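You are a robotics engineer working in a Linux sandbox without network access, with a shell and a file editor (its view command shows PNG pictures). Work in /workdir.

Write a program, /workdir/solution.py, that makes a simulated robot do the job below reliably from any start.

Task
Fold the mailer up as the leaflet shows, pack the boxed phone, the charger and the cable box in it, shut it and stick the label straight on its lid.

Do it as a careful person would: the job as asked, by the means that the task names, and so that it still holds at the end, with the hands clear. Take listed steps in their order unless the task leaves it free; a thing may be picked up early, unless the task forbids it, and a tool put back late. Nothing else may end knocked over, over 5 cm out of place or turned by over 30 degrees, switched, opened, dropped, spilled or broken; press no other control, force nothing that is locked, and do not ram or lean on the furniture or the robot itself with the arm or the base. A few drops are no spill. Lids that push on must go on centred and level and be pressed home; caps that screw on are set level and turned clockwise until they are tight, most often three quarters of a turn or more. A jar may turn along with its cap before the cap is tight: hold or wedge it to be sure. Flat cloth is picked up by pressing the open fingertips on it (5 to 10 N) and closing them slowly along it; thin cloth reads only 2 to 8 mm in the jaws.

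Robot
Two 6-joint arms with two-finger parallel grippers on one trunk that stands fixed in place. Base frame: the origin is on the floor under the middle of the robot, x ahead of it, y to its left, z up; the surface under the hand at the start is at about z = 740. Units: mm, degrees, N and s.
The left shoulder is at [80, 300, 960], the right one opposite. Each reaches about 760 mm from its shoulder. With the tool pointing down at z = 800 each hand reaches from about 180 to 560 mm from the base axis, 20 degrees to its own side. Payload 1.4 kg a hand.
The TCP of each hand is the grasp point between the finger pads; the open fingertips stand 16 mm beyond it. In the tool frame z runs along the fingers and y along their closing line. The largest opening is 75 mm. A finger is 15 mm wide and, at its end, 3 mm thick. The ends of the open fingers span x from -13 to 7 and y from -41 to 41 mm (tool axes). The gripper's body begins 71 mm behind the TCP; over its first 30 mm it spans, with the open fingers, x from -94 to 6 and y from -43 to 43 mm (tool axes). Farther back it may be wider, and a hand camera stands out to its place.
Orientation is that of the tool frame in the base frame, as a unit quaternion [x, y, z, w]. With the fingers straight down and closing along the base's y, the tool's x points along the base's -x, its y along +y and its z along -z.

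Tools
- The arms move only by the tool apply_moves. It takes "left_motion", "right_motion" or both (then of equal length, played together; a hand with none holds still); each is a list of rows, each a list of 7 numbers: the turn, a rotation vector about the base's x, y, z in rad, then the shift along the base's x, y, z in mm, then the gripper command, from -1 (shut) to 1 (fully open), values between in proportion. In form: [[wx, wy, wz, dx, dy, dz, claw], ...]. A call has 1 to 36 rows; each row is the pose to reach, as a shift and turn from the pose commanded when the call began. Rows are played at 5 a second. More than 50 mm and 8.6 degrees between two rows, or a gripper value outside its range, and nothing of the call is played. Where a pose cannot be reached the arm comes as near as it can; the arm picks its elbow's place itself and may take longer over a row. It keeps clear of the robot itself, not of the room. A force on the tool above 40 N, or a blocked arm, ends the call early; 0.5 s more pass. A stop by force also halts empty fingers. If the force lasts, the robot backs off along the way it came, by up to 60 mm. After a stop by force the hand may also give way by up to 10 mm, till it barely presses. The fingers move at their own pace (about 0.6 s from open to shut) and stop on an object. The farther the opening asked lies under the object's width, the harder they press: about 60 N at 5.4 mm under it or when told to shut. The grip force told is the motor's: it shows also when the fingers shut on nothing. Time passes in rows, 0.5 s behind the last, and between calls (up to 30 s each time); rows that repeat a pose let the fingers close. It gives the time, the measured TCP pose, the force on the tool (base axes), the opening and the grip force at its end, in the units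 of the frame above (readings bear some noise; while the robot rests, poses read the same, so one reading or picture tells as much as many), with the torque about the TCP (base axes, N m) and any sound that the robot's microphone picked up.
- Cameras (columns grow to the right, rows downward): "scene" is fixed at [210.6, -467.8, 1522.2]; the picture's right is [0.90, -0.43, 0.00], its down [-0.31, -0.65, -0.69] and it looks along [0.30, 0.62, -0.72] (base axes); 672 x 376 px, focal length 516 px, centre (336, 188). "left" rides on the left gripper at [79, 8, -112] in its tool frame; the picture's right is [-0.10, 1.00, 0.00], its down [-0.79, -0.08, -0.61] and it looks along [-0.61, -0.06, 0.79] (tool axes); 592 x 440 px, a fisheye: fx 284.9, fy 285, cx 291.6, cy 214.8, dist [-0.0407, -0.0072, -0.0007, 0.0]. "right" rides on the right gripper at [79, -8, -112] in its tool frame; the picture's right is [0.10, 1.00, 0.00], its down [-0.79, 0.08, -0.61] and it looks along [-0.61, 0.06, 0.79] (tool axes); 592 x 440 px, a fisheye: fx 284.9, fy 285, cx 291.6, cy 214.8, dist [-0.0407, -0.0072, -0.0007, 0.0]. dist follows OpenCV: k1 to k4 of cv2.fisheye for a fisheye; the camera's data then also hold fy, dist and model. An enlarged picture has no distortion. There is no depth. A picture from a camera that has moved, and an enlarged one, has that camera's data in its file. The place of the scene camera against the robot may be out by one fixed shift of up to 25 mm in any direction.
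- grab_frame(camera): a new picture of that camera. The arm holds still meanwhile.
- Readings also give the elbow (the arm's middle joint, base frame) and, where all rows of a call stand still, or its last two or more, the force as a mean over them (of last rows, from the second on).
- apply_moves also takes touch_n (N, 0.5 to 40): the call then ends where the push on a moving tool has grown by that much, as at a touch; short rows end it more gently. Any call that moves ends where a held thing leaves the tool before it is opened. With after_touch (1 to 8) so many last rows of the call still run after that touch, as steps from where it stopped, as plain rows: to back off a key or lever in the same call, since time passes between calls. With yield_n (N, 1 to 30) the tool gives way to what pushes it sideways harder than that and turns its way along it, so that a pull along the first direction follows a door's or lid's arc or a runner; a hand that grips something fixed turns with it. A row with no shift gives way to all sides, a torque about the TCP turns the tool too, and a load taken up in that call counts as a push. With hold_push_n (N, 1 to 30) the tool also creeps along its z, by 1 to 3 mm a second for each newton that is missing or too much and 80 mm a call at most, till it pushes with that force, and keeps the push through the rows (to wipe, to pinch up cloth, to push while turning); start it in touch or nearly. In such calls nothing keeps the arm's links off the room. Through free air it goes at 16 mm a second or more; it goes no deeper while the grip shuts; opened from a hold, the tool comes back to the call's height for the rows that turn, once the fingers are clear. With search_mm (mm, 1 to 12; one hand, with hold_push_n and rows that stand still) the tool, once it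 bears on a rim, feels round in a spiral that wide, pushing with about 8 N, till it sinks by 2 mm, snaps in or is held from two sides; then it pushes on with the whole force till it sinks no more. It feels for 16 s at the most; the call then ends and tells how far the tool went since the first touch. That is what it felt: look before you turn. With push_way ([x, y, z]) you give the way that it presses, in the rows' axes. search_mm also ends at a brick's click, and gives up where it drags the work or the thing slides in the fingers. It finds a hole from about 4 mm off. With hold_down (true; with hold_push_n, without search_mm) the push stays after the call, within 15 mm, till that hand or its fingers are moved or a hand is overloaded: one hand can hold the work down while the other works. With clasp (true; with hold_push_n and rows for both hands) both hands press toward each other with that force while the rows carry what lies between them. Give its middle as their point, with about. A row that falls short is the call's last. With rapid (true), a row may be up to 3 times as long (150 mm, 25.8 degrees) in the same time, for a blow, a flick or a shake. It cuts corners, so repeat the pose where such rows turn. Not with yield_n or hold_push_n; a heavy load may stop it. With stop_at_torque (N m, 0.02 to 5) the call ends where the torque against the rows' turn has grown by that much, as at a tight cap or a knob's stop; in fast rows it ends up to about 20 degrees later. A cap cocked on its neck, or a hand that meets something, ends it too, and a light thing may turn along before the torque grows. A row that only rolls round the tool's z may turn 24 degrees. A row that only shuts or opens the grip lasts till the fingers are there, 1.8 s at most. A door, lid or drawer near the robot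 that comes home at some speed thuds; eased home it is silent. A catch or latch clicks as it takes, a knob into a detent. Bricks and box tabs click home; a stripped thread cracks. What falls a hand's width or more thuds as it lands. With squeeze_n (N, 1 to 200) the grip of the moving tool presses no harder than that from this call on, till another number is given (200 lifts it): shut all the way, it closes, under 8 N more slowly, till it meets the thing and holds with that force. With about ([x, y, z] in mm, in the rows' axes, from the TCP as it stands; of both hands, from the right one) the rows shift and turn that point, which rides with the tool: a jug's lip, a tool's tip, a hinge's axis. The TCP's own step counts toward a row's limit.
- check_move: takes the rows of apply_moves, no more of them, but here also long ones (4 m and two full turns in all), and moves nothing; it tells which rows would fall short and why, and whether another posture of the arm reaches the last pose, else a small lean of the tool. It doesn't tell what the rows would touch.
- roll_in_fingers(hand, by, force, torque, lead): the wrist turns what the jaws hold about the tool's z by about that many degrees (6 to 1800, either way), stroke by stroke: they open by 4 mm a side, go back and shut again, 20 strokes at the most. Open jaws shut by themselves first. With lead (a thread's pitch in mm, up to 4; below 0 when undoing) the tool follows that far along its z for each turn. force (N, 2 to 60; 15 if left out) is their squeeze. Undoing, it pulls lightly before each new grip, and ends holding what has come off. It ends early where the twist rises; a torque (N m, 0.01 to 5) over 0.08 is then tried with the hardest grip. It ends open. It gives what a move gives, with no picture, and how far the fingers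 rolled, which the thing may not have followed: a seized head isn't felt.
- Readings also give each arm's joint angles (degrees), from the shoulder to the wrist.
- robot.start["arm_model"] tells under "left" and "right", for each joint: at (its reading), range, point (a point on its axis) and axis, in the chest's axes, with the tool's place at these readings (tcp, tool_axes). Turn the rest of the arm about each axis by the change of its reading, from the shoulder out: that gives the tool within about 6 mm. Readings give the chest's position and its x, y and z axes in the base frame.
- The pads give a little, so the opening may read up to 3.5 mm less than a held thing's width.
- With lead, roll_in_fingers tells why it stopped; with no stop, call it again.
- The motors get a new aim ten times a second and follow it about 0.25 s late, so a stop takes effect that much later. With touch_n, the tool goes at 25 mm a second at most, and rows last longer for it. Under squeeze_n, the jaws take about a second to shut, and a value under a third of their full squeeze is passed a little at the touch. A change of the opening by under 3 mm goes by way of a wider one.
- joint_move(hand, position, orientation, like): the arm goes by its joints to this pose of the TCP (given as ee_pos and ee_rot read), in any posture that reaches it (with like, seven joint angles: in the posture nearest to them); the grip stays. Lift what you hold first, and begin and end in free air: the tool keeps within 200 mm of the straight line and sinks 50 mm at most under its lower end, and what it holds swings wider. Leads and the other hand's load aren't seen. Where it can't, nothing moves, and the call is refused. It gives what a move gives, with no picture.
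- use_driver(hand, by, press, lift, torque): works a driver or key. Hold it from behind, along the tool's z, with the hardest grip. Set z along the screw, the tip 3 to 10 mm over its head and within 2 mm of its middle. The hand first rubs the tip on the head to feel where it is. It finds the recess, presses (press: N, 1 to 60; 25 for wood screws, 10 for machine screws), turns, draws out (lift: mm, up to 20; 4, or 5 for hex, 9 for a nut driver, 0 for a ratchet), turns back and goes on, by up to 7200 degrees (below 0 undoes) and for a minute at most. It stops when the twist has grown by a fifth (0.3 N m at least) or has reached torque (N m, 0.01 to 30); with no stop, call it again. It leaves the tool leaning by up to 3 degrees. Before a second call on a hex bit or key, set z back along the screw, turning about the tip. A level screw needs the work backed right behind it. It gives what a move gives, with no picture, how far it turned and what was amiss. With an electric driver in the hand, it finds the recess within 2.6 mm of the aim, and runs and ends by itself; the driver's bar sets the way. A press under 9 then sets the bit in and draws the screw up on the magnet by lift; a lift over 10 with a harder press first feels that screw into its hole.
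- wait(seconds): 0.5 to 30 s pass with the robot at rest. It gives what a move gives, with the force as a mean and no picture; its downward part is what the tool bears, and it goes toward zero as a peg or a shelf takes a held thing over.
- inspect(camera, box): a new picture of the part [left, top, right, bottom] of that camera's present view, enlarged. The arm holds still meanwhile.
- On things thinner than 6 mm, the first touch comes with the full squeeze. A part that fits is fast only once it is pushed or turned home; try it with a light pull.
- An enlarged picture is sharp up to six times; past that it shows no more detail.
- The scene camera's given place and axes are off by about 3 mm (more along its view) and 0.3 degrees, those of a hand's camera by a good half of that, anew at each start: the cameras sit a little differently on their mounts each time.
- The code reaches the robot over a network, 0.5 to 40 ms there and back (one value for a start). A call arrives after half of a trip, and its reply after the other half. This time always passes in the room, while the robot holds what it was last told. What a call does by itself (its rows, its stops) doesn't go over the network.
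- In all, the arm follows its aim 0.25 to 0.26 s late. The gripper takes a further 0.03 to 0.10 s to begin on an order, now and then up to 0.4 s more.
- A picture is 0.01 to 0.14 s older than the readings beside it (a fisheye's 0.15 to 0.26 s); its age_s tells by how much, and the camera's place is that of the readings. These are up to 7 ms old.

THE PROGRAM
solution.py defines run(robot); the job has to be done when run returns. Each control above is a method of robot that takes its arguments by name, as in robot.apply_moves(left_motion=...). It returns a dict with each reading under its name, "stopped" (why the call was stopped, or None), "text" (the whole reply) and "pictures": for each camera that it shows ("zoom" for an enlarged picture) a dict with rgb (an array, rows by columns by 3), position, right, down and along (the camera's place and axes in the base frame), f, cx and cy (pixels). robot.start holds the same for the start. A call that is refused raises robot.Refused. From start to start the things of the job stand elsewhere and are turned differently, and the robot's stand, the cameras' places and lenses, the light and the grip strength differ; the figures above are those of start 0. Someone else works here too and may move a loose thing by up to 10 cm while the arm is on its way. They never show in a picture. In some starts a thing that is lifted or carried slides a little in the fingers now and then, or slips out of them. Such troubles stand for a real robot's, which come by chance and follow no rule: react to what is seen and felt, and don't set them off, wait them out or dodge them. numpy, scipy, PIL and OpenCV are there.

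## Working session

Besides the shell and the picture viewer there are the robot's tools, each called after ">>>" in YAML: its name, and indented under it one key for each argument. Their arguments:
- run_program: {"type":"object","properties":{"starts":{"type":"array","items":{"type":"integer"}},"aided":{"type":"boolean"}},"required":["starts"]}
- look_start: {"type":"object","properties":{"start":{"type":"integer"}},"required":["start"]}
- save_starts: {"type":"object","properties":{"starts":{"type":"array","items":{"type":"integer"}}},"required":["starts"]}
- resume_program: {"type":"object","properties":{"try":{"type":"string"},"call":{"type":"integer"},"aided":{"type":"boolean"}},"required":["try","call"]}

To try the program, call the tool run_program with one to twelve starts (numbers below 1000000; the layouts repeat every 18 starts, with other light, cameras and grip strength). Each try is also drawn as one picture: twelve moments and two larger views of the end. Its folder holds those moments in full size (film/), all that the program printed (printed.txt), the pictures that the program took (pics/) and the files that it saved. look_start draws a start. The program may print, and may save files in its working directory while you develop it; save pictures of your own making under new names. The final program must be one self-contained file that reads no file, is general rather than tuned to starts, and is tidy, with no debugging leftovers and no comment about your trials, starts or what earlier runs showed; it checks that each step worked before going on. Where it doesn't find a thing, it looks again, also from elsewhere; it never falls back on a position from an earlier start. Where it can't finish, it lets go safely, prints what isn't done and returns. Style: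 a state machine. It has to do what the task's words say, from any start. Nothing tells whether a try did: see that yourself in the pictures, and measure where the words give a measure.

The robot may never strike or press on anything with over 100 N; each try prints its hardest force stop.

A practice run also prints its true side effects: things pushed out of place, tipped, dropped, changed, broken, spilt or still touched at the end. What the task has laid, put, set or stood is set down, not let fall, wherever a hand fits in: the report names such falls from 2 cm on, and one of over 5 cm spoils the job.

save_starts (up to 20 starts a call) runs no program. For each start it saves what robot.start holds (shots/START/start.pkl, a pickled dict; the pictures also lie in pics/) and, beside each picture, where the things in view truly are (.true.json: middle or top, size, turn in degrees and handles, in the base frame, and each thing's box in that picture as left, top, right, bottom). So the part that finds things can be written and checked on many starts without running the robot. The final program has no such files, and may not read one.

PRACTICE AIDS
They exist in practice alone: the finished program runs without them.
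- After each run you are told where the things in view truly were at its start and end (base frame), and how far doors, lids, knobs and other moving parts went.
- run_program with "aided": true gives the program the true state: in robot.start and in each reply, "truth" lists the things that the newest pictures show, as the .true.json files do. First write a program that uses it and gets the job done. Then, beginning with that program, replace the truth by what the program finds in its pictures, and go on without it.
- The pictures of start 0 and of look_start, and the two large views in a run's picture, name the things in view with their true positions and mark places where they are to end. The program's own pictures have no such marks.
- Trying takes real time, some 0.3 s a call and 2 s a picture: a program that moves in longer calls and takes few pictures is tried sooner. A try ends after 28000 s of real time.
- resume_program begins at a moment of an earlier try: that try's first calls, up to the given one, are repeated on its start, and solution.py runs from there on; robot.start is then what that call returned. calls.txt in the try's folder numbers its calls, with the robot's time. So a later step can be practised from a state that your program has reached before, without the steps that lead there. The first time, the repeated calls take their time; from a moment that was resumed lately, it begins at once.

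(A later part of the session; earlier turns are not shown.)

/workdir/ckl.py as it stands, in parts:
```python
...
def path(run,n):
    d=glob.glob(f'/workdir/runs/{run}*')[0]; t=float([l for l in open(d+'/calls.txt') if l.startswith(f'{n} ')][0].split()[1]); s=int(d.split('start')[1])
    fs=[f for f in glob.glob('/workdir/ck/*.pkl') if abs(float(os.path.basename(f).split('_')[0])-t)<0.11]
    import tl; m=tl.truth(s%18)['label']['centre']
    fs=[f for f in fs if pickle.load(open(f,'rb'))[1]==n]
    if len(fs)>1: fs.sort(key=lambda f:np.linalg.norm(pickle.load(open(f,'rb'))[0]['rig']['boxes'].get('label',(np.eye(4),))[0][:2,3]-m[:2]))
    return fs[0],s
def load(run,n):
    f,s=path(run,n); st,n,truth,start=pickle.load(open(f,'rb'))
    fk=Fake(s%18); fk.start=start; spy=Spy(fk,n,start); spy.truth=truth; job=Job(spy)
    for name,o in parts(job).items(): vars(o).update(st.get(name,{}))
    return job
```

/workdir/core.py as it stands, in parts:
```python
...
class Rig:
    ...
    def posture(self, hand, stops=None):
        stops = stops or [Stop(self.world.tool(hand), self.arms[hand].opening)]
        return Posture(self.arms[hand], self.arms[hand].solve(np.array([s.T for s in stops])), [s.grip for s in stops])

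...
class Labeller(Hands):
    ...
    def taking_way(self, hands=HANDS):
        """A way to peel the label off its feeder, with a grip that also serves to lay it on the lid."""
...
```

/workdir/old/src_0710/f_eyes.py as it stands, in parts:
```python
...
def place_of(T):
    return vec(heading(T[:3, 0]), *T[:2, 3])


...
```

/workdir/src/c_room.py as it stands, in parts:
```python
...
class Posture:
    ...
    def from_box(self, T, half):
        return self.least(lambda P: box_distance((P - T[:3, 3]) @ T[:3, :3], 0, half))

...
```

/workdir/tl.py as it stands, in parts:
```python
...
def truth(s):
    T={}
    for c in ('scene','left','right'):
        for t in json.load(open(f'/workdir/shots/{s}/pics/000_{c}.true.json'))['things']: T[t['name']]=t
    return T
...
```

```bash
cd /workdir && cat src/e_rig.py; cat solution.py; sed -n 215,275p dbg.py
```

```text
# ---------------------------------------------------------------- moving and looking

class Trouble(Exception):
    """A step did not go as planned."""


class OutOfReach(Trouble):
    """An arm does not get to a pose."""


class Stop:
    """A pose on a hand's way, with the opening of its fingers and the force and torque (N mm) at their tip.
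    shape gives the hinge angles that will have changed by then, touch the panels and things that it may touch."""

    def __init__(self, T, grip=0.0, press=(0, 0, 0), shape=None, touch=(), torque=(0, 0, 0)):
        self.T, self.grip, self.shape, self.touch = T, grip, shape or {}, touch
        self.press, self.torque = vec(*press), vec(*torque)

    @property
    def load(self):
        """What the press and the torque do, in N m, over a radian of turn and a degree's worth of shift."""
        return np.concatenate([self.torque, np.degrees(self.press)]) / 1000


def shifted(stop, by, grip=None):
    """The stop without its press, moved by a vector, or by so many millimetres back along the fingers."""
    shift = by if np.ndim(by) else -by * stop.T[:3, 2]
    return Stop(pose(stop.T[:3, 3] + shift, stop.T[:3, :3]), stop.grip if grip is None else grip, shape=stop.shape, touch=stop.touch)


def tip_at(p, R, tip=TIP):
    """Tool pose with orientation R that puts the tool point tip at p."""
    return pose(p - R @ tip, R)


class Rig:
    """Moves the hands to true poses, making up for the joints' offsets and friction, and takes the pictures."""

    MOST_LEAD = 112.0                                       # of a command over the fingertip; with more, the arm counts as blocked

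    def __init__(self, robot):
        self.robot = robot
        self.arms = {hand: Arm(robot.start, hand) for hand in HANDS}
        self.world = World(self.arms)
        self.goal = {hand: None for hand in HANDS}
        self.heard = ""
        self.busy = set()                                   # hands that hold or press something
        self.boxes = {"crossbar": CROSSBAR}                 # what stands about: its pose and half size
        self.clutter = []                                   # things of unknown shape: their top, a map of the distance from them
        self.known = collections.defaultdict(list)          # what searches for ways have found before
        self.rng = np.random.default_rng(0)

    def here(self, hand):
        return self.goal[hand] or Stop(self.world.tool(hand), self.arms[hand].grip)

    def posture(self, hand, stops=None):
        stops = stops or [Stop(self.world.tool(hand), self.arms[hand].opening)]
        return Posture(self.arms[hand], self.arms[hand].solve(np.array([s.T for s in stops])), [s.grip for s in stops])

    def commanded(self, hand, stops):
        """The postures that the robot is told to take for these stops. It keeps these clear of itself, not the true ones."""
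        return Posture(self.arms[hand], np.array([self.aim(hand, stop)[1] for stop in stops]), [stop.grip for stop in stops])

    def aim(self, hand, stop):
        """True joint angles at a stop, and their command: less the offsets, plus what the weight and the press take."""
        arm = self.arms[hand]
        q = arm.solve(stop.T)
        lead = 0
        if stop.load.any():
            J = arm.jacobian(q, apply(stop.T, TIP))
            lead = np.degrees(stop.load @ J / STIFFNESS)
            lead *= self.MOST_LEAD / max(np.linalg.norm(J[3:] @ lead), self.MOST_LEAD)
        return q, q - self.world.offset(hand) + SAG + lead

    def rate(self, hand, stops, clouds):
        """Cost of a way for a hand, by its margins to the joints' limits and to all but the other arm; its posture.
        clouds keeps the mailer's shapes from one call to the next."""
        posture = self.posture(hand, stops)
        cost = shortfall(self.arms[hand].margin(posture.q - self.world.offset(hand)), 3, 15)
        cost += PROHIBITIVE * (np.abs(np.diff(posture.q, axis=0)) > 100).any()
        if cost >= PROHIBITIVE:
            return cost + 3 * PROHIBITIVE, posture
        cost += shortfall(posture.from_table(self.world.table), 4, 10)
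        for name, box in self.boxes.items():
            clear = [name not in stop.touch for stop in stops]
            if any(clear):
                cost += shortfall(posture.from_box(*box)[clear], 6, 25)
        cost += sum(shortfall(posture.from_clutter(*layer), 5, 25) for layer in self.clutter)
        if cost >= PROHIBITIVE:
            return cost + PROHIBITIVE, posture
        gaps = []
        for k, stop in enumerate(stops):
            key = tuple(sorted(stop.shape.items())), tuple(stop.touch)
            if key not in clouds:
                clouds[key] = card_cloud(self.world.frames(**stop.shape), stop.touch)
            gaps.append(posture.from_cloud(clouds[key], slice(k, k + 1)))
        cost += shortfall(gaps, -3, 10)
        hardest = max(stops, key=lambda stop: np.linalg.norm(stop.press))
        if cost < PROHIBITIVE and np.linalg.norm(hardest.press) > 5:
            told = self.commanded(hand, [hardest])
            cost += shortfall(min(told.points[..., 0].min() - CROSSBAR[1][0], told.from_box(*CROSSBAR)[0] + 10), 14, 40)
        return cost, posture

    def make_room(self, hand, stops):
        """Take the other hand aside if it is in the way of these stops, unless it is at work."""
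        other = OTHER[hand]
        if other not in self.busy and self.posture(hand, stops).from_arm(self.posture(other)).min() < 25:
            self.park(other)

    def withdraw(self, hand, length):
        """Take a hand back along its fingers, as far of this length as it gets."""
        for share in (1, 0.6, 0.3):
            with contextlib.suppress(OutOfReach):
                return self.go(hand, [shifted(self.here(hand), share * length)], 90)

    def park(self, hand):
        self.fly(hand, Stop(pose((320, 290 * SIDE[hand], 930), DOWN), self.arms[hand].grip))

    def travel(self, hand, stops):
        """Take a hand to the first of its stops, with room for all of them."""
        self.make_room(hand, stops)
        self.fly(hand, stops[0])

    def fly(self, hand, stop, speed=260.0):
        """Take a hand through free air to a stop, round whatever is in the way."""
        arm, other = self.arms[hand], self.posture(OTHER[hand])
        told = Posture(self.arms[OTHER[hand]], self.arms[OTHER[hand]].command, other.opening[0])
        cloud, offset = card_cloud(self.world.frames()), self.world.offset(hand)
        start, goal, opening = arm.solve(self.here(hand).T), arm.solve(stop.T), max(stop.grip, arm.grip)
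        if np.abs(goal - start).max() < 0.2 and stop.grip == arm.grip:
            return

        def room(q):
            posture = Posture(arm, q, opening)
            gaps = [posture.from_box(*box) for box in self.boxes.values()] + [posture.from_clutter(*layer) for layer in self.clutter]
            gaps += [posture.from_arm(other), Posture(arm, q - offset, opening).from_arm(told) - 20]
            return np.array([*gaps, posture.from_table(self.world.table, True), posture.from_cloud(cloud)]), posture
        at_ends, ends = room(np.array([start, goal]))

        def between(a, b, step):
            P = Posture(arm, np.array([a, (a + b) / 2, b]), opening).points
            length = np.linalg.norm(np.diff(P, axis=0), axis=-1).sum(0).max()
            return np.linspace(a, b, int(max(length / step, np.abs(b - a).max() / 7)) + 2)[1:]

        def free(a, b):
            q = between(a, b, 14)
            for part in (q[1::4], np.delete(q, np.s_[1::4], 0)):
                if len(part):
                    gaps, posture = room(part)
                    away = np.linalg.norm(posture.T[:, None, :3, 3] - ends.T[:, :3, 3], axis=-1)
                    if (gaps < np.minimum((at_ends[:, None] - 2 + 0.15 * away).min(-1), 22)).any():
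                        return False
            return True
        low, high = np.maximum(arm.low, (-90, -60, 30, -90, 20, -120)) + offset + 4, np.minimum(arm.high, 160) + offset - 4
        path = find_path(start, goal, free, low, high, self.rng)
        if path is None:
            raise Trouble(f"there is no free way for the {hand} hand")
        q = np.concatenate([between(a, b, speed / 5) for a, b in zip([start] + path, path)])
        poses = arm.forward(q)
        kept = min(np.sum(np.maximum.accumulate(np.linalg.norm(poses[:, :3, 3] - ends.T[0, :3, 3], axis=1)) < 70), len(q) - 1)
        self.follow({hand: [Stop(T, arm.grip if k < kept else stop.grip) for k, T in enumerate(poses)]}, 1 + 2 * (len(q) - kept < 3))
        if arm.checks < 4:
            arm.checks += 1
            arm.command = arm.command + (arm.q + SAG + FRICTION * arm.way - arm.command) / arm.checks

    def densify(self, hand, stops, speed):
        """The stops joined by straight lines of the fingertip, in steps of one row."""
        rows, last = [], self.here(hand)
        for stop in stops:
            A, B = last.T @ pose(TIP), stop.T @ pose(TIP)
            distance, angle = gap(A, B)
            needs = distance * 5 / speed, angle / 7, abs(stop.grip - last.grip) / 20, np.linalg.norm(stop.press - last.press) / 2.6
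            count = max(1, int(np.ceil(max(needs) - 0.05)))
            for f in np.arange(1, count + 1) / count:
                rows.append(Stop(blend(A, B, f) @ pose(-TIP), last.grip + (stop.grip - last.grip) * f,
                                 last.press + (stop.press - last.press) * f, torque=last.torque + (stop.torque - last.torque) * f))
            last = stop
        return rows

    def commands(self, hand, rows):
        """Joint commands for the rows: ahead of the wanted angles by the friction, and by what the press takes."""
        arm, offset = self.arms[hand], self.world.offset(hand)
        way, q, out = arm.way.copy(), self.world.true_joints(hand, arm.q, arm.way), []
        if self.goal[hand] is not None and self.goal[hand].load.any():
            q = arm.solve(self.goal[hand].T)
        turned_at = q.copy()
        for row in rows:
            q, command = self.aim(hand, row)
            if arm.margin(q - offset) < -2:
                raise OutOfReach(f"the {hand} arm cannot reach {row.T[:3, 3].round()}")
            moving = np.abs(q - turned_at) > 0.12
            way = np.where(moving, np.sign(q - turned_at), way)
            turned_at = np.where(moving, q, turned_at)
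            out.append((np.clip(command + (FRICTION + LASH) * way, arm.low + 0.3, arm.high - 0.3), row.grip, way))
        return out

    def move(self, speed=150.0, hold=1, **stops):
        """Take each hand named through its stops, at speed mm a second."""
        self.follow({hand: self.densify(hand, way, speed) for hand, way in stops.items()}, hold)

    def go(self, hand, stops, speed=100.0, hold=1, **options):
        self.follow({hand: self.densify(hand, stops, speed)}, hold, **options)

    def follow(self, rows, hold=1, **options):
        plans = {hand: self.commands(hand, rows[hand]) for hand in rows}
        for hand in rows:
            self.goal[hand] = rows[hand][-1]
        self.play(plans, hold, **options)

    def give(self, hand):
        """How far the joints give, in degrees, under a newton at the fingertip; how far the tip goes for a degree."""
        arm = self.arms[hand]
        J = arm.jacobian(arm.q, apply(arm.reading, TIP))[3:]
        return np.degrees(np.degrees(J.T) / 1000 / STIFFNESS[:, None]), J

    def felt(self, hand):
        """The force with which the fingertip presses, from how far the joints trail their command."""
        arm, doubt = self.arms[hand], vec(0.15, 0.35, 0.35, 0.25, 0.2, 0.2)
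        trail = arm.command - arm.q - SAG - FRICTION * arm.way
        return np.linalg.lstsq(self.give(hand)[0] / doubt[:, None], trail / doubt, rcond=None)[0]

    def force_for(self, hand, shift):
        """The force that moves the fingertip so far."""
        give, J = self.give(hand)
        return np.linalg.solve(J @ give + 0.3 * np.eye(3), shift)

    def settle(self, hand, tolerance=1.2, tries=4):
        """Creep, joint by joint, until the fingertip is where the last move aimed it. Returns how far off it stays."""
        arm, goal = self.arms[hand], self.goal[hand].T
        for attempt in range(tries + 1):
            now = self.world.tool(hand)
            error = np.concatenate([turn_of(goal[:3, :3] @ now[:3, :3].T), apply(goal, TIP) - apply(now, TIP)])
            if np.linalg.norm(error[3:]) < tolerance or attempt == tries:
                return np.linalg.norm(error[3:])
            weights = vec(0.5, 0.5, 0.5, 1, 1, 1)
            J = arm.jacobian(arm.q, apply(now, TIP)) * weights[:, None]
            best = None
            for flips in itertools.product((1, -1), repeat=6):
                way = np.where(arm.way == 0, 1, arm.way) * flips
                step, miss = nnls(np.vstack([J * way, 0.3 * np.eye(6)]), np.concatenate([error * weights, np.zeros(6)]))
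                cost = miss + 0.5 * FRICTION @ (np.array(flips) < 0)
                if best is None or cost < best[0]:
                    best = cost, step * way
            step = np.where(np.abs(best[1]) > 0.02, best[1], 0)
            way = np.where(step == 0, arm.way, np.sign(step))
            command = np.where(way == arm.way, arm.command, arm.q + SAG + FRICTION * way) + step
            self.play({hand: [(command, arm.grip, way)]}, 1)

    def play(self, plans, hold=1, **options):
        """Send joint commands (angles, opening, way of each joint) as rows of poses, split where a row is too long."""
        length = max(map(len, plans.values())) + hold
        plans = {hand: plan + plan[-1:] * (length - len(plan)) for hand, plan in plans.items()}
        last = {hand: self.arms[hand].command for hand in plans}
        rows = []
        for k in range(length):
            count = 1
            for hand, plan in plans.items():
                distance, angle = gap(self.arms[hand].forward(last[hand]), self.arms[hand].forward(plan[k][0]))
                count = max(count, int(max(distance / 47, angle / 8.1)) + 1)
            for f in np.arange(1, count + 1) / count:
                rows.append({hand: (last[hand] + (plan[k][0] - last[hand]) * f, *plan[k][1:]) for hand, plan in plans.items()})
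            last = {hand: plan[k][0] for hand, plan in plans.items()}
        for first in range(0, len(rows), 36):
            self.send(rows[first:first + 36], options)

    def send(self, rows, options):
        motions = {}
        for hand in rows[0]:
            arm = self.arms[hand]
            start = arm.forward(arm.command)
            motions[hand + "_motion"] = []
            for row in rows:
                T = arm.forward(row[hand][0])
                step = [*np.radians(turn_of(T[:3, :3] @ start[:3, :3].T)), *(T[:3, 3] - start[:3, 3])]
                motions[hand + "_motion"].append([float(x) for x in (*step, np.clip(row[hand][1] / 37.5 - 1, -1, 1))])
        reply = self.robot.apply_moves(**motions, **options)
        self.take(reply)
        missed, goals = [float(mm) for mm in re.findall(r"short by ([\d.]+) mm", reply["text"])], dict(self.goal)
        short = max(missed, default=0) > 15
        for hand, (command, grip, way) in rows[-1].items():
            arm = self.arms[hand]
            arm.command, arm.grip, arm.way, arm.checks = command, grip, way, 0 if missed else arm.checks
            if short:
                arm.command, self.goal[hand] = arm.q + SAG + FRICTION * way, None
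        if reply["stopped"]:                        # which makes both arms forget their commands
            self.take(self.robot.wait(seconds=0.5))
            kept = {hand: [(arm.command, arm.grip, arm.way)] for hand, arm in self.arms.items() if hand in self.busy}
            for hand, arm in self.arms.items():
                arm.command, arm.checks, self.goal[hand] = arm.q.copy(), 0, None
            if "left the tool" in reply["stopped"] and not any(self.arms[hand].load for hand in rows[0]):
                left = rows[min(int(re.search(r"row (\d+)", reply["stopped"])[1]), len(rows)) - 1:]
                self.goal = {hand: goals[hand] if hand in kept or hand in rows[0] else None for hand in HANDS}
                return self.play(kept | {hand: [row[hand] for row in left] for hand in rows[0]}, 0, **options)
            raise Trouble(f"the move was {reply['stopped']}")
        if short:
            raise OutOfReach("the move fell short")

    def take(self, reply):
        for hand, arm in self.arms.items():
            before = arm.q
            arm.read(reply)
            if np.abs(arm.q - before).max() > 0.25:
                self.world.drift(hand, np.linalg.norm(arm.q - before))
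        self.heard += " ".join(line for line in reply["text"].splitlines() if "sound" in line or "heard" in line)

    def view(self, camera, pic=None):
        """A picture of a camera, with the places of both grippers and arms as that camera's own data have them."""
        pic = pic or self.robot.grab_frame(camera=camera)["pictures"][camera]
        world = self.world
        if camera == "scene":
            D = inverse(twist(world.x[World.SCENE], pic["position"]))
        else:
            D = self.arms[camera].reading @ inverse(world.tool(camera))
        hands = [(D @ world.tool(hand), self.arms[hand].opening) for hand in HANDS]
        balls = [(apply(D, centre), radius) for hand in HANDS if hand != camera
                 for centre, radius in zip(self.posture(hand).balls[0], BALL_SIZE)]
        goods = [self.boxes[name] for name in GOODS if name in self.boxes]
        goods += [(world.tool(hand) @ arm.load[0], arm.load[1]) for hand, arm in self.arms.items() if arm.load]
        if camera == "scene":
            return View(camera, pic, hands, balls, goods=goods)
        arm = self.arms[camera]
        view = View(camera, pic, hands, balls, arm.q.copy(), arm.way.copy(), goods)
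        if arm.opening < 0.4 and camera not in self.busy and len(world.tip_marks[camera]) < 9:
            world.tip_marks[camera] += [mark for mark in [view.tip_mark(arm.reading)] if mark is not None]
        return view

    def close_up(self, centre, radius):
        """An enlarged picture of the scene camera round a point."""
        pic = self.robot.start["pictures"]["scene"]
        height, width = pic["rgb"].shape[:2]
        half = min(pic["f"] * radius / np.linalg.norm(centre - pic["position"]), height / 2) * vec(width / height, 1)
        middle = np.clip(project(centre, pic)[0], half, vec(width, height) - half)
        reply = self.robot.inspect(camera="scene", box=[int(x) for x in (*(middle - half), *(middle + half))])
        return self.view("scene", reply["pictures"]["zoom"])
import sys; sys.path.insert(0,'/workdir')
from dbg import *
def run(robot):
    drive(robot,4,again=4,most=1350)
    return f'd[{wrap(w.x[30]-m[3]):.0f} {w.x[31]-m[0]:.0f} {w.x[32]-m[1]:.0f}] {bad}'
def goods_text(job):
    T=job.rig.robot.truth; m=T['mailer']; M=inverse(pose(m['centre'],yaw_turn(m['yaw'])))
    return ' '.join(f"{n[:3]}{apply(M,T[n]['centre']).round().astype(int).tolist()}{wrap(T[n]['yaw']-m['yaw']):.0f}".replace(' ','') for n in ('boxed phone','charger','cable box','label') if n in T and np.abs(apply(M,T[n]['centre'])).max()<120)
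def watched(job,troubles=3,until=None,again=2):
    """checkpoints, truth against estimate, recordings of every track"""
    rig=job.rig; r=rig.robot; w=job.world; e=job.eyes; left=[troubles]; last=[None]
    fit=w.fit
    def fitted(views,*a,**k): last[0]=fit(views,*a,**k); return last[0]
    w.fit=fitted; track=e.track; view=rig.view; seen={}
    def viewed(*a,**k): v=view(*a,**k); seen.update(r.angles()); return v
    rig.view=viewed
    def tracked(views,moved=(1,3),**ranges):
        rec=dict(x=w.x.copy(),P=w.P.copy(),views=[pack_view(v) for v in views],moved=moved,ranges=ranges,true=r.angles(False),m=r.mailer(),marks=w.tip_marks,model=r.start['arm_model'],fresh=dict(seen)); ok='FAILED'
        try: track(views,moved,**ranges); ok=''
        finally:
            pickle.dump(rec,open(f'tr_{r.n:04d}.pkl','wb')); seen.clear()
            rig.log(f'  track {r.n} {ok} {last[0][0]:.0f}/{last[0][1]:.0f}',off_text(job))
            if ok: print(f'  track {r.n} {ok} {last[0][0]:.0f}/{last[0][1]:.0f}',off_text(job))
    e.track=tracked; step=job.step; let_go=job.let_go; slide=job.mover.slide
    def slid(route):
        a=r.mailer(); job.slides=getattr(job,'slides',0)+1
        if job.slides>12: raise KeyboardInterrupt
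        try: slide(route)
        finally: print(f'  slide {a[3]},{a[0]},{a[1]} for {route[:14][-1].round().astype(int)} -> {r.mailer()[3]},{r.mailer()[0]},{r.mailer()[1]} #{r.n}',off_text(job))
    job.mover.slide=slid
    def let(): left[0]-=1; let_go()
    job.let_go=let
    def stepped(*s):
        rig.log('=====',*s); n=r.n; step(*s)
        if s[0]=='look' or job.unsure is None:
            m=r.mailer(); print(f'{" ".join(getattr(job,"worked",s) if s[0]=="look" else s)}: {short({k:v for k,v in r.angles(False).items() if k[-1] not in job.done or k[:4]=="wing"})} m{m[3]},{m[0]},{m[1]}',off_text(job),goods_text(job) if s[0] in("pack","stick_label","smooth_label") else "",end=''); checkpoint(job)
            if until and until(job): raise KeyboardInterrupt
        if s[0]!='look': job.worked=s
        if left[0]<=0 or job.unsure is None and job.state() and job.tries[job.state()]>=again: raise KeyboardInterrupt
    job.step=stepped
def drive(robot,troubles=3,until=None,before=None,again=2,most=1600):
    real=sys.stdout; sys.stdout=open('out.txt','w',buffering=1)
    try:
        job,resumed=restore(robot); watched(job,troubles,lambda job:job.rig.robot.last['clock']>most or until and until(job),again)
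        if resumed: job.tries.clear()
        if before: before(job)
        job.run()
    except KeyboardInterrupt: pass
    except Exception:
        import traceback; print(traceback.format_exc()[-900:])
    sys.stdout=real; print(open('out.txt').read().splitlines()[-1][:60])
TRUE_NAME={'phone':'boxed phone'}
def true_of(job,name):
    t=job.rig.robot.truth[TRUE_NAME.get(name,name)]; return np.array([*t['centre'],t['yaw'],t.get('tilt',0)]).round().astype(int)
def early_tests(robot):
    job,_=restore(robot); watched(job,9); rig=job.rig; p=job.packer; lb=job.labeller; w=job.world
    job.survey()
    for name in GOODS:
        try:
            n=0
            while p.packing_way(name,False).cost>30 and n<3:
                n+=1; a=true_of(job,name); way=job.reach_for(name,lambda:p.fetching_way(name)); p.fetch(way,name); aim=rig.boxes[name][0][:3,3].round(); job.locate(name)
                print('fetch',name,round(way.cost),a,'for',aim,'->',true_of(job,name),'seen',place_of(rig.boxes[name][0]).round(),rig.robot.n)
            if n:
                way=job.reach_for(name,lambda:p.packing_way(name,False)); p.take(way,name); print(' took',rig.arms[way.hand].opening); p.set_down(way.hand); job.locate(name)
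```

```bash
cd /workdir && grep -n -B12 -A6 '^618 ' runs/091_start5/log.txt | cut -c1-200 | cut -d'|' -f1; grep -v '^  File\|^    ' runs/091_start5/out.txt | tail -14 | cut -c1-220; ls runs/091_start5/pics | tail -6; grep -i -A12 'side eff' runs/091_start5/printed.txt | head; ls runs/091_start5/ | grep -v 'tr_\|ck'
```

```text
531-===== stick_label
532-598 t1169 fly<travel R[433.7 -106.8 206.5] e[1.5 0.9 0. ] felt[0 0 0] F3 
533-601 t1178 fly<travel R[370.2 -77.4 163. ] e[-1.9 0. 2.2] felt[3 2 -2] F6 o32.0/0 
534-603 t1180 fly<travel R[356.6 -130.3 102.3] e[-0.5 -1.6 -2.4] felt[0 0 0] F4 o32.0/0 
535-605 t1184 fly<travel R[420.6 -79.1 160.9] e[-0.9 4.4 1.3] felt[-1 -1 1] F4 o32.0/0 
536-607 t1186 fly<travel R[368.2 -106.3 100.2] e[0.7 -1.2 -2.5] felt[-4 -2 3] F4 o32.0/0 
537-609 t1191 fly<travel R[355.6 -72.5 166.9] e[-0.9 2.3 3.6] felt[1 1 0] F5 o32.0/0 
538-611 t1193 fly<travel R[356.2 -129.3 102.8] e[-0.2 -1.9 -1.5] felt[0 0 0] F4 o32.0/0 
539-613 t1195 stick_label<step R[383.9 -97.8 73.9] e[-0.9 1.2 0.4] felt[1 1 -1] F5 o32.0/0 
540-614 t1196 settle<stick_label R[384.5 -96.2 74.2] e[-0.3 2.8 0.7] felt[0 0 0] F5 o32.0/0 
541-615 t1197 settle<stick_label R[384.5 -97. 73.8] e[-0.3 2. 0.3] felt[1 0 0] F4 o32.0/0 
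542-616 t1198 settle<stick_label R[384.6 -100.8 71.9] e[-0.2 -1.8 -1.6] felt[1 1 -1] F4 o32.0/0 
543:618 t1200 stick_label<step R[386.6 -90.8 84.7] e[0. 0. 0.] felt[2 1 -2] F4 
544-619 t1201 let_go<let L[-79.9 80.2 43.8] e[0. 0. 0.] felt[0 0 0] F2 
545-620 t1203 withdraw<let_go L[-130.2 90.9 74.6] e[-2. 0.9 -3.4] felt[1 0 0] F3 
  slide -94,401,-77 for [-94 373 -51] -> -94,368,-48 #523 d[-1 4 -4] 
fold_wing R: front=86 back=86 wingL=87 wingR=88 lid=-19 flap=60 m-95,376,-51 d[-1 2 -5]   CK552 t1063 c150
  slide -95,376,-51 for [-86 363   4] -> -85,370,5 #563 d[-0 4 -6] 
STOPPED 574 stopped in row 4 (right hand): the held thing left the tool; the commanded pose is now the measured one
shut: front=86 back=88 wingL=89 wingR=89 lid=95 flap=84 m-81,368,0 d[-1 3 -4]   CK597 t1166 c173
STOPPED 617 stopped in row 2 (right hand): the force on the tool passed its limit at 40 N (the readings are from after the stop); the commanded pose is now the measured one
stick_label: the move was stopped in row 2 (right hand): the force on the tool passed its limit at 40 N (the readings are from after the stop); the commanded pose is now the measured one
he measured one

During handling of the above exception, another exception occurred:

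Traceback (most recent call last):
TypeError: can't multiply sequence by non-int of type 'numpy.bool'

665_right.json
665_right.png
667_right.json
667_right.png
669_right.json
669_right.png
calls.txt
film
film.png
log.txt
out.txt
pics
printed.txt
solution.py
```

```bash
cd /workdir && sed -n 1,125p dbg.py | cut -c1-240; sed -n 275,300p dbg.py | cut -c1-240
```

```text
from core import *
import core, pickle, json, os, glob, time
np.set_printoptions(precision=1,suppress=True,linewidth=170)
TN={'front wall':'front','back wall':'back','lid':'lid','tuck flap':'flap'}
for n,e in (('right','R'),('left','L')):
    TN.update({f'{n} front ear':'front ear'+e,f'{n} back ear':'back ear'+e,f'{n} lid wing':'wing'+e,f'{n} outer wall':'outer'+e,f'{n} wall top':'top'+e,f'{n} inner wall':'inner'+e})
def draw(pic,frames,scale=1):
    im=cv2.resize(pic['rgb'][...,::-1],None,fx=scale,fy=scale,interpolation=cv2.INTER_CUBIC)
    _,Q,X,kind=visible_edges(frames,pic['position'])
    for p,k in zip(project(Q,pic),kind):
        if np.abs(p).max()<2000: cv2.circle(im,(int((p[0]+.5)*scale*4-2),int((p[1]+.5)*scale*4-2)),3,[(0,0,255),(0,255,0),(255,0,0)][k],-1,cv2.LINE_AA,2)
    return im
class Spy:
    """wraps robot: keeps the newest truth, counts calls"""
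    def __init__(s,robot,n=0,start=None):
        s.r=robot; s.start=start or robot.start; s.Refused=robot.Refused; s.truth={}; s.fresh={}; s.n=n; s.note(robot.start); s.last=robot.start
    def say(s,*a): pass
    def note(s,r):
        t=r.get('truth')
        if t is None: return
        if isinstance(t,dict): t=t['things']
        s.fresh={x['name']:x for x in t}; s.truth.update(s.fresh)
    def __getattr__(s,k):
        f=getattr(s.r,k)
        def g(**kw):
            r=f(**kw); s.n+=1; s.note(r)
            if 'clock' in r: s.last=r
            if r.get('stopped'): print('STOPPED',s.n,r['stopped'])
            ex=[l for l in r['text'].splitlines() if not l.startswith(('left_','right_','left joints','right joints','chest','clock','taken','stops so far','stopped in')) and 'times; it has' not in l]
            if ex and k in('apply_moves','wait'): s.say('TEXT',s.n,ex)
            return r
        return g
    def angles(s,fresh=True): return {TN[n[7:]]:round(t['now']) for n,t in (s.fresh if fresh else s.truth).items() if n[7:] in TN}
    def mailer(s):
        m=s.truth['mailer']; return [int(x) for x in (*m['centre'],m['yaw'],m['tilt'])]
def tip(rig,h): return apply(inverse(rig.world.mailer),apply(rig.world.tool(h),TIP))
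def lean(az,tilt,roll=0): return yaw_turn(az)@turn([0,-tilt,0])@yaw_turn(roll)@DOWN
def short(A): return ' '.join(f"{k.replace('front ear','fe').replace('back ear','be')}={v:.0f}" for k,v in A.items() if abs(v)>1.5)
SKIP=('fit','view','track','slide','step','let_go','shapes','send','line','log','robot','rig','world','arms','eyes','folder','packer','closer','labeller','mover')
def parts(job): return {'job':job,'rig':job.rig,'world':job.rig.world,**job.rig.arms,**{k:v for k,v in vars(job).items() if k in('eyes','folder','packer','closer','labeller','mover')}}
def checkpoint(job,tag=''):
    r=job.rig.robot; os.makedirs('/workdir/ck',exist_ok=True)
    rep=job.rig.robot.wait(seconds=0.5); job.rig.take(rep)
    def ok(v):
        try: pickle.dumps(v); return True
        except Exception: return False
    st={n:{k:v for k,v in vars(o).items() if k not in SKIP and ok(v)} for n,o in parts(job).items()}
    key=np.array([rep['clock'],*rep['left_ee_pos'],*rep['right_ee_pos']])
    start={k:v for k,v in r.start.items() if k!='pictures'}; start['pictures']={c:{**p,'rgb':p['rgb'] if c=='scene' else None} for c,p in r.start['pictures'].items()}
    pickle.dump((st,r.n,r.truth,start),open('/workdir/ck/'+'_'.join(f'{x:.2f}' for x in key)+'.pkl','wb')); print(f' CK{tag}{r.n} t{rep["clock"]:.0f} c{time.process_time():.0f}')
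def restore(robot,path=None):
    s=robot.start
    if path is None:
        if s['clock']<0.01: return Job(Spy(robot)),False
        key=np.array([s['clock'],*s['left_ee_pos'],*s['right_ee_pos']])
        fs=glob.glob('/workdir/ck/*.pkl'); d=[np.abs(np.array([float(x) for x in os.path.basename(f)[:-4].split('_')])-key).sum() for f in fs]
        path=fs[int(np.argmin(d))]
        if min(d)>2: print('restore mismatch',min(d))
    st,n,truth,start=pickle.load(open(path,'rb'))
    spy=Spy(robot,n,start); spy.truth={**truth,**spy.truth}; job=Job(spy)
    for name,o in parts(job).items(): vars(o).update(st.get(name,{}))
    for e in SIGN:
        if job.world.angles['outer'+e]>80 and truth.get('mailer '+{'L':'left','R':'right'}[e]+' outer wall',{}).get('now',0)>85: job.done.add(e); job.world.lock(e)
    return job,True
def truth_boxes(rig,T=None):
    T=T or rig.robot.truth
    for n,k in (('boxed phone','phone'),('charger','charger'),('cable box','cable box')):
        t=T[n]; rig.boxes[k]=pose(t['centre'],yaw_turn(t['yaw'])),vec(*t['size'])/2
    t=T['label']; L=pose([*t['centre'][:2],740+40],yaw_turn(t['yaw']))
    rig.boxes['feeder']=L@pose((0,41,-2.5)),vec(60,59,37.5); rig.boxes['label']=L@pose((0,0,35)),vec(30,42,1)
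    far=card_cloud(panel_frames(rig.world.mailer,{}))[:,0].max()
    rig.boxes['leaflet']=pose(vec(far+25,0,740),turn([0,-50,0]))@pose((200,0,-10)),vec(200,300,10)
def calibrate(job):
    rig=job.rig; robot=rig.robot; w=rig.world
    m=robot.truth['mailer']; w.x[30:33]=[m['yaw'],*m['centre'][:2]]
    vs=[rig.view(c,robot.start['pictures'][c]) for c in ('left','right','scene')]
    for v in vs: w.aim(v,8 if v.camera!='scene' else 2)
    v=vs[2]; w.x[27:30]=cross(np.radians(v.rest[:3]),w.mailer[:3,3]-v.raw['position']); v.rest[:]=0
    f,s=w.fit(vs,(12,8,5,3,2,2))
    c=apply(w.mailer,(0,30,0))*[1,1,0]+[10,0,0]
    for tilt,roll,p in ((25,50,(0,120,860)),(20,-40,(-40,110,850)),(30,0,(20,90,840))):
        rig.move(200,**{h:[Stop(pose(c+vec(*p)*[1,SIDE[h],1],lean(-35*SIDE[h],tilt,roll*SIDE[h])),0)] for h in HANDS})
        vs=[rig.view(c) for c in HANDS]
        for v in vs: w.aim(v,3)
        f,s=w.fit(vs)
    print('cal',f.sum(),s.sum(),w.x[30:34],robot.mailer())
    truth_boxes(rig)
NV=[0]
def report(job,tag,views=None,sync=False):
    """take pictures, print truth against the estimate; sync: adopt the truth"""
    rig=job.rig; r=rig.robot; w=rig.world; A={}; vs=[]
    for c in views or ('scene',):
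        vs.append(rig.close_up(apply(w.mailer,(0,30,50)),150) if c=='scene' else rig.view(c)); A.update(r.angles())
    print(f'{tag} #{r.n} true: {short(A)} {r.mailer()} L{tip(rig,"left")} R{tip(rig,"right")}')
    for v in vs: v.maps=v.colour=None
    NV[0]+=1; pickle.dump((w.x.copy(),w.P.copy(),vs,r.angles(False),A,r.mailer(),r.start['arm_model']),open(f'look_{r.n:03d}.pkl','wb'))
    if sync:
        for k,v in A.items(): w.expect(k,v,1)
        m=r.mailer()
        if abs(m[0]-w.x[31])>5 or abs(m[1]-w.x[32])>5 or abs(wrap(m[3]-w.x[30]))>2: print('  mailer moved',w.x[30:33])
    return A
Stop.torque=np.zeros(3)
def logged(job):
    """one line per move into log.txt"""
    rig=job.rig; r=rig.robot; w=rig.world; out=open('log.txt','w',buffering=1)
    def line(hands):
        M=inverse(w.mailer); fr=sys._getframe(2); names=[]
        while fr and fr.f_code.co_name!='run':
            if fr.f_code.co_name not in('send','play','follow','go','move','take'): names.append(fr.f_code.co_name)
            fr=fr.f_back
        s=f'{r.n} t{r.last.get("clock",0):.0f} {"<".join(names[:2])}'
        for h in HANDS:
            a=rig.arms[h]; g=rig.goal[h]
            if h in hands or (g is not None and g.load.any()):
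                t=tip(rig,h); e=t-apply(M,apply(g.T,TIP)) if g is not None else vec(0,0,0)
                s+=f' {h[0].upper()}{t} e{e} felt{(M[:3,:3]@rig.felt(h)).round().astype(int)} F{np.linalg.norm(a.force):.0f}'
                if a.opening>0.3: s+=f' o{a.opening:.1f}/{r.last.get(h+"_gripper_force",0):.0f}'
        out.write(' '.join((s+f' | {short(r.angles())} m{r.mailer()[:2]}{r.mailer()[3:]}').split()).replace('[ ','[')+'\n')
    real=rig.send
    def send(rows,options):
        try: real(rows,options)
        finally: line(rows[0])
    rig.send=send; rig.log=lambda *a:out.write(' '.join(map(str,a))+'\n'); rig.line=lambda:line(()); r.say=rig.log
import sys
_restore=restore
                way=job.reach_for(name,lambda:p.packing_way(name,False)); p.take(way,name); print(' took',rig.arms[way.hand].opening); p.set_down(way.hand); job.locate(name)
        except Trouble as e: print(name,e,rig.robot.n); job.let_go()
    lb.place=lambda end=1: pose(vec(385,-20,840),yaw_turn(-90+90-90*end))
    for _ in range(2):
        try:
            job.locate('label'); take=job.reach_for('label',lb.taking_way); print('label',desc(w,take),len(take.stops),true_of(job,'label'),'seen',place_of(rig.boxes['label'][0]).round(),rig.robot.n)
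            lb.take(take); lay=take.then; rig.view(take.hand); print(' taken',rig.arms[take.hand].opening,true_of(job,'label'),rig.robot.n)
            rig.travel(lay.hand,lay.stops); rig.busy.add(lay.hand); L=w.tool(lay.hand)@inverse(lb.grip)
            view=job.eyes.lookout(L[:3,3],[OTHER[take.hand]],steep=True); seen=job.eyes.held_label(view,L)
            print(' held',place_of(L).round(),L[2,3].round(),'seen',seen is not None and place_of(seen).round(),'true',true_of(job,'label'),rig.robot.n)
            if seen is not None: break
            rig.busy.clear()
        except Trouble as e: print('label',e,rig.robot.n); job.let_go()
```

```bash
cd /workdir && ls runs/091_start5/pics | grep png | tail -12 | tr '\n' ' '; python - <<'P'
import cv2,glob,numpy as np
fs=sorted(glob.glob('/workdir/runs/091_start5/pics/*.png'))[-8:]
ims=[cv2.resize(cv2.imread(f),(444,330)) for f in fs]
for f,i in zip(fs,ims): cv2.putText(i,f[-14:-4],(5,20),0,0.6,(0,0,255),2)
cv2.imwrite('/workdir/tmp.png',np.vstack([np.hstack(ims[:4]),np.hstack(ims[4:])]))
P
cat ckl.py; python - <<'P'
import sys; sys.path.insert(0,'/workdir')
from ckl import *
job=load('091_start5',597); print(job.rig.robot.truth['label'], place_of(job.rig.boxes['label'][0]), job.rig.boxes['label'][0][2,3], job.world.table, [ (k,place_of(v[0]).round(),v[1]) for k,v in job.rig.boxes.items() if k=='feeder'])
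P
grep -n -A42 'def spot' src/f_eyes.py | cut -c1-200
```

```text
618_zoom.png 622_right.png 651_right.png 652_zoom.png 656_right.png 657_scene.png 659_right.png 661_right.png 663_right.png 665_right.png 667_right.png 669_right.png """load a checkpoint offline: job=load('086_start4',48)"""
from fake import *
import re as _re
def path(run,n):
    d=glob.glob(f'/workdir/runs/{run}*')[0]; t=float([l for l in open(d+'/calls.txt') if l.startswith(f'{n} ')][0].split()[1]); s=int(d.split('start')[1])
    fs=[f for f in glob.glob('/workdir/ck/*.pkl') if abs(float(os.path.basename(f).split('_')[0])-t)<0.11]
    import tl; m=tl.truth(s%18)['label']['centre']
    fs=[f for f in fs if pickle.load(open(f,'rb'))[1]==n]
    if len(fs)>1: fs.sort(key=lambda f:np.linalg.norm(pickle.load(open(f,'rb'))[0]['rig']['boxes'].get('label',(np.eye(4),))[0][:2,3]-m[:2]))
    return fs[0],s
def load(run,n):
    f,s=path(run,n); st,n,truth,start=pickle.load(open(f,'rb'))
    fk=Fake(s%18); fk.start=start; spy=Spy(fk,n,start); spy.truth=truth; job=Job(spy)
    for name,o in parts(job).items(): vars(o).update(st.get(name,{}))
    return job
{'name': 'label', 'centre': [353.0, -408.0, 815.0], 'size': [60.0, 84.0, 0.0], 'yaw': -115.0, 'tilt': 0, 'foot_top_z': [814.0, 816.0]} [-116.2  352.4 -411. ] 814.5074775908552 739.1412299005923 [('feeder', array([-116.,  389., -429.]), array([60. , 59. , 37.5]))]
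156:    def spot(self, views, name, foot, near=(480, 0), radius=620):
157-        """The pose of one of the goods or of the label, lying at the height foot within radius of near; None if no view shows it."""
158-        half, found = HALF_SIZE[name], []
159-        grid = TABLE_GRID + (foot + half[2]) * UP
160-        for view in views:
161-            values, eye = self.reader(view, name), self.world.pic(view)["position"]
162-            image = np.nan_to_num(values(grid)) * (np.linalg.norm(grid[..., :2] - near, axis=-1) < radius + half[1])
163-            image *= np.linalg.norm((grid - eye)[..., :2], axis=-1) < 1.6 * (eye[2] - foot)
164-            _, _, stats, middles = cv2.connectedComponentsWithStats((image > 0.5).astype(np.uint8))
165-            for area, middle in zip(stats[1:, 4] * CELL ** 2 / (4 * half[0] * half[1]), middles[1:]):
166-                if 0.3 < area < 2.4:
167-                    start = vec(0, *(grid[0, 0, :2] + CELL * middle[::-1]))
168-                    levels = [(4, 24, 10, 90), (1.5, 4.5, 3, 9), (0.5, 1.5, 0.75, 2.25)]
169-                    place, fall, seen = match(values, box_outline(half, foot, eye), start, levels)
170-                    if seen > 0.5 and fall > 0.3 * seen:
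171-                        found.append((fall * (1.5 - np.linalg.norm(eye - vec(*place[1:], foot)) / 2000), place))
172-        return standing(max(found, key=lambda item: item[0])[1], foot + half[2]) if found else None
173-
174-    def find_good(self, views, name, near=(480, 0), radius=620):
175-        """Find one of the goods, at the height of whatever it lies on."""
176-        others = {other: box for other, box in self.rig.boxes.items() if other != name}
177-        foot = self.world.footing(vec(*near, 0), others) if radius < 200 else self.world.table
178-        G = self.spot(views, name, foot, near, radius)
179-        if G is not None and abs(self.world.footing(G[:3, 3], others) - foot) > 5:
180-            G = self.spot(views, name, self.world.footing(G[:3, 3], others), G[:2, 3], 40)
181-        if G is not None:
182-            self.rig.boxes[name] = G, HALF_SIZE[name]
183-        return G is not None
184-
185-    def held_good(self, view, name, G):
186-        """Where a view shows the good that should stand level in the fingers at G; they leave only its length in doubt."""
187-        half = HALF_SIZE[name]
188-        outline = box_outline(half, G[2, 3] - half[2], self.world.pic(view)["position"])
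189-        place, fall, seen = match(self.reader(view, name), outline, place_of(G), [(3, 27, 1, 0), (1, 3, 1, 0)])
190-        along = G[:2, 1] @ (place[1:] - G[:2, 3]) * (fall > 0.3 * seen > 0.04)
191-        return G @ pose((0, along, 0))
192-
193-    def gauge_height(self, views, name):
194-        """Correct the height at which a hand is thought to be, by where the lines of sight to a thing cross in two of
195-        its pictures."""
196-        G, half = self.rig.boxes[name][0], HALF_SIZE[name]
197-        seen = [self.spot([view], name, G[2, 3] - half[2], G[:2, 3], 60) for view in views]
198-        if all(place is not None for place in seen):
```

View /workdir/tmp.png

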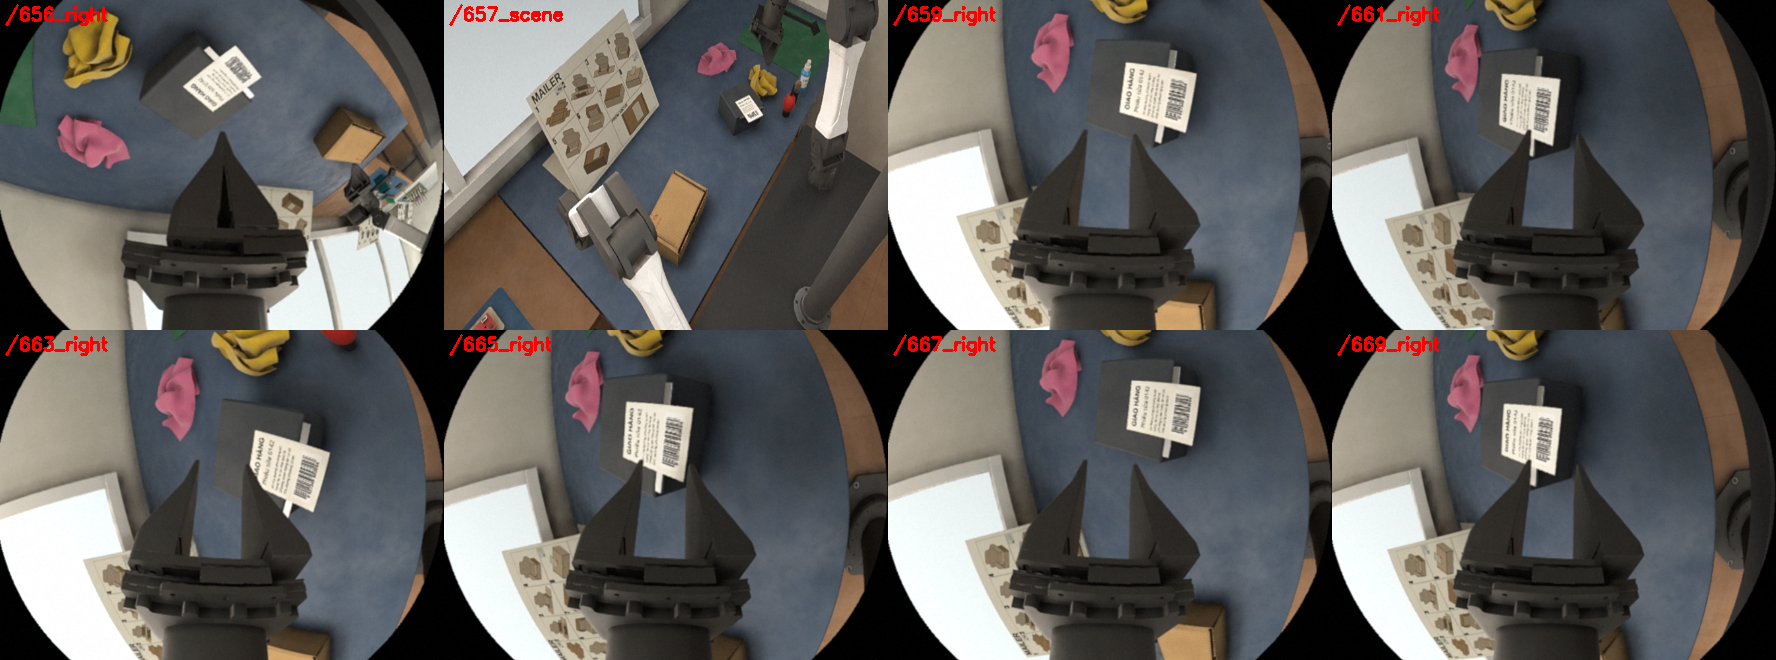

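```bash
cd /workdir && export OMP_NUM_THREADS=1 && python - <<'P'
import sys; sys.path.insert(0,'/workdir')
from ckl import *
job=load('091_start5',597); lb=job.labeller; rig=job.rig
for _ in range(3):
    w=lb.taking_way(); L=rig.boxes['label'][0]
    print(w.hand,round(w.cost,1),w.stops[-1].key,len(w.stops),'dir',(L[:3,:3].T@w.stops[2].T[:3,2]).round(2),'toolx',(L[:3,:3].T@w.stops[2].T[:3,0]).round(2),'feeder',w.posture.from_box(*rig.boxes['feeder']).round(1))
P
grep -n -B1 -A28 'def find_label' src/f_eyes.py | cut -c1-200; sed -n 193,215p src/f_eyes.py; grep -n -A22 '^GRIPPER\|^def gripper' src/c_room.py | cut -c1-200 | head -70
```

```text
right 5.3 (-1, 15) 6 dir [ 0.3  0.7 -0.6] toolx [ 1.  -0.2  0.2] feeder [51.3 12.4  8.7 17.8 52.6 82.6]
right 5.2 (-1, 15) 6 dir [ 0.3  0.7 -0.6] toolx [ 1.  -0.2  0.2] feeder [51.4 12.5  8.7 17.8 52.6 82.6]
right 5.2 (-1, 15) 6 dir [ 0.3  0.7 -0.6] toolx [ 1.  -0.2  0.2] feeder [51.4 12.4  8.7 17.8 52.6 82.6]
213-
214:    def find_label(self, views, **where):
215-        """Find the label, and its feeder under the end that is stuck on."""
216-        L = self.spot(views, "label", self.world.table + 2 * HALF_SIZE["feeder"][2], **where)
217-        if L is None:
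218-            return False
219-        if where:
220-            L = nearest_turn(L, self.rig.boxes["label"][0])
221-        else:
222-            beside = np.array([[(x, s * y, 0) for x in (-45, 45) for y in (40, 60, 80)] for s in (1, -1)])
223-            dark = np.nansum([self.reader(view, "feeder")(apply(L, beside)) for view in views], (0, 2))
224-            L = L @ pose((0, 0, 0), yaw_turn(180 * (dark[1] > dark[0])))
225-        self.rig.boxes["label"] = L, HALF_SIZE["label"] + UP
226-        self.rig.boxes["feeder"] = L @ pose((0, 41, -HALF_SIZE["feeder"][2])), HALF_SIZE["feeder"]
227-        return True
228-
229-    def find_room(self, views):
230-        """Find the table's edges, the leaflet and whatever else stands about, by where the views show the bare table."""
231-        boxes, table = self.rig.boxes, self.world.table
232-        readers = [self.reader(view, "table") for view in views]
233-
234-        def bare(height):
235-            shown = [cv2.erode((np.nan_to_num(values(TABLE_GRID + (table + height) * UP)) > 0.5).astype(np.uint8), np.ones((2, 2), np.uint8))
236-                     for values in readers]
237-            return np.max(shown, 0)
238-        blank = np.zeros(TABLE_GRID.shape[:2], np.uint8)
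239-        for name, F in self.world.frames().items():
240-            cv2.fillPoly(blank, [cells(apply(F, np.insert(PANELS[name]["poly"], 2, 0, 1))).round().astype(np.int32)], 1)
241-        _, parts, stats, _ = cv2.connectedComponentsWithStats(bare(0) | cv2.dilate(blank, np.ones((3, 3), np.uint8)))
242-        taken = (parts != 1 + np.argmax(stats[1:, 4])).astype(np.float32)
    def gauge_height(self, views, name):
        """Correct the height at which a hand is thought to be, by where the lines of sight to a thing cross in two of
        its pictures."""
        G, half = self.rig.boxes[name][0], HALF_SIZE[name]
        seen = [self.spot([view], name, G[2, 3] - half[2], G[:2, 3], 60) for view in views]
        if all(place is not None for place in seen):
            sights = [place[:3, 3] - self.world.pic(view)["position"] for place, view in zip(seen, views)]
            parallax, apart = (sights[1] / sights[1][2] - sights[0] / sights[0][2])[:2], seen[0][:2, 3] - seen[1][:2, 3]
            size = max(np.linalg.norm(parallax), 0.01)
            if np.linalg.norm(apart) < 8 + 35 * size:
                self.world.lower(views[1].camera, apart @ parallax / size ** 2, 1 / size)

    def held_label(self, view, L):
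        """Where a view shows the label that should hang in the fingers at L; None if it does not."""
        half, values = HALF_SIZE["label"], self.reader(view, "label")
        Q = vec(*[(s * half[0], y, 0) for s in (1, -1) for y in range(-24, 40, 6)], *[(x, half[1], 0) for x in range(-24, 25, 8)])
        X = np.where(Q[:, 1:2] < half[1], np.sign(Q) * (1, 0, 0), (0, 1, 0))
        place, fall, seen = match(lambda P: values(apply(L, P)), lambda *place: (apply(standing(place, 0), Q), X @ yaw_turn(place[0]).T),
                                  vec(0, 0, 0), [(3, 21, 4, 28), (1, 3, 1.5, 4.5), (0.5, 1, 0.5, 1.5)])
        return L @ standing(place, 0) if seen > 0.4 and fall > 0.45 * seen else None

    def find_label(self, views, **where):
        """Find the label, and its feeder under the end that is stuck on."""
27:def gripper_distance(P, opening):
28-    """Distance of points, given in the tool frame, from the gripper; below 0 within it."""
29-    x, y, z = P[..., 0], np.abs(P[..., 1]), P[..., 2]
30-    depth, across = 16 - z, y - opening / 2
31-    sideways = np.maximum(x - 7, 0.72 * (np.interp(depth, DEPTHS, HEELS) - x))
32-    outward = np.maximum(-across, 0.95 * (across - np.interp(depth, DEPTHS, THICKNESS)))
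33-    lengthwise = np.maximum(-depth, depth - 87)
34-    parts = [(sideways, outward, lengthwise), (np.abs(x + 43.5) - 50.5, y - 46, np.abs(z + 84) - 18),
35-             (np.hypot(x + 44, y) - 31, np.abs(z + 150) - 50, -99), (np.abs(x - 45) - 50, y - 20, np.abs(z + 112) - 16)]
36-    best = np.inf
37-    for a, b, c in parts:
38-        outside = np.sqrt(np.maximum(a, 0) ** 2 + np.maximum(b, 0) ** 2 + np.maximum(c, 0) ** 2)
39-        best = np.minimum(best, outside + np.minimum(np.maximum(np.maximum(a, b), c), 0))
40-    return best
41-
42-
43:def gripper_points():
44-    """Points on the gripper, fingertips first, and how far each moves along y for a millimetre of opening."""
45-    rows = []
46-    for depth in (0, 20, 38, 56, 73, 87):
47-        heel, thick = np.interp(depth, DEPTHS, HEELS), np.interp(depth, DEPTHS, THICKNESS)
48-        rows += [(x, s * thick, 16 - depth, s / 2) for s in (1, -1) for x in np.linspace(heel, 7, 2 + depth // 30)]
49-    rows += [(x, y, z, 0) for x in (-94, -44, 7) for y in (-46, 0, 46) for z in (-66, -101)]
50-    rows += [(x, y, z, 0) for x in (35, 65, 95) for y in (-20, 20) for z in (-96, -128)]
51-    rows = np.array(rows, float)
52-    return rows[:, :3], np.outer(rows[:, 3], (0, 1, 0))
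53-
54-
55:GRIPPER_AT, GRIPPER_OPENS = gripper_points()
56-TIPS = 4
57-# Balls round the arm: the joint that each rides behind, its place from that joint with the arm upright, its radius.
58-BALLS = [(1, 0, 0, 90, 45), (1, 0, 0, 180, 42), (2, 0, 0, 0, 52), (2, -60, 0, 55, 50), (2, -60, 0, 120, 36),
59-         (2, -60, 0, 180, 36), (3, 0, 0, 0, 44), (3, -35, 0, 35, 38), (3, 0, 0, 74, 42), (3, -45, 0, 74, 36),
60-         (3, -75, 0, 74, 36)]
61-BALL_JOINT, BALL_AT, BALL_SIZE = np.array(BALLS)[:, 0], np.array(BALLS, float)[:, 1:4], vec(*np.array(BALLS)[:, 4], 36)
62-
63-
64-def card_points(step=8.0):
65-    """Points all over each panel, in the middle of the card."""
66-    points = {}
67-    for name, panel in PANELS.items():
68-        poly = panel["poly"]
69-        grid = np.mgrid[poly[:, 0].min():poly[:, 0].max():step, poly[:, 1].min():poly[:, 1].max():step].reshape(2, -1).T
70-        rim = [np.linspace(a, b, int(np.linalg.norm(b - a) / 6) + 1, endpoint=False) for a, b in zip(poly, np.roll(poly, -1, 0))]
71-        P = np.concatenate([grid[inside(poly, grid)], *rim])
72-        points[name] = np.column_stack([P, np.zeros(len(P))])
73-    return points
74-
75-
76-CARD_POINTS = card_points()
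77-
```

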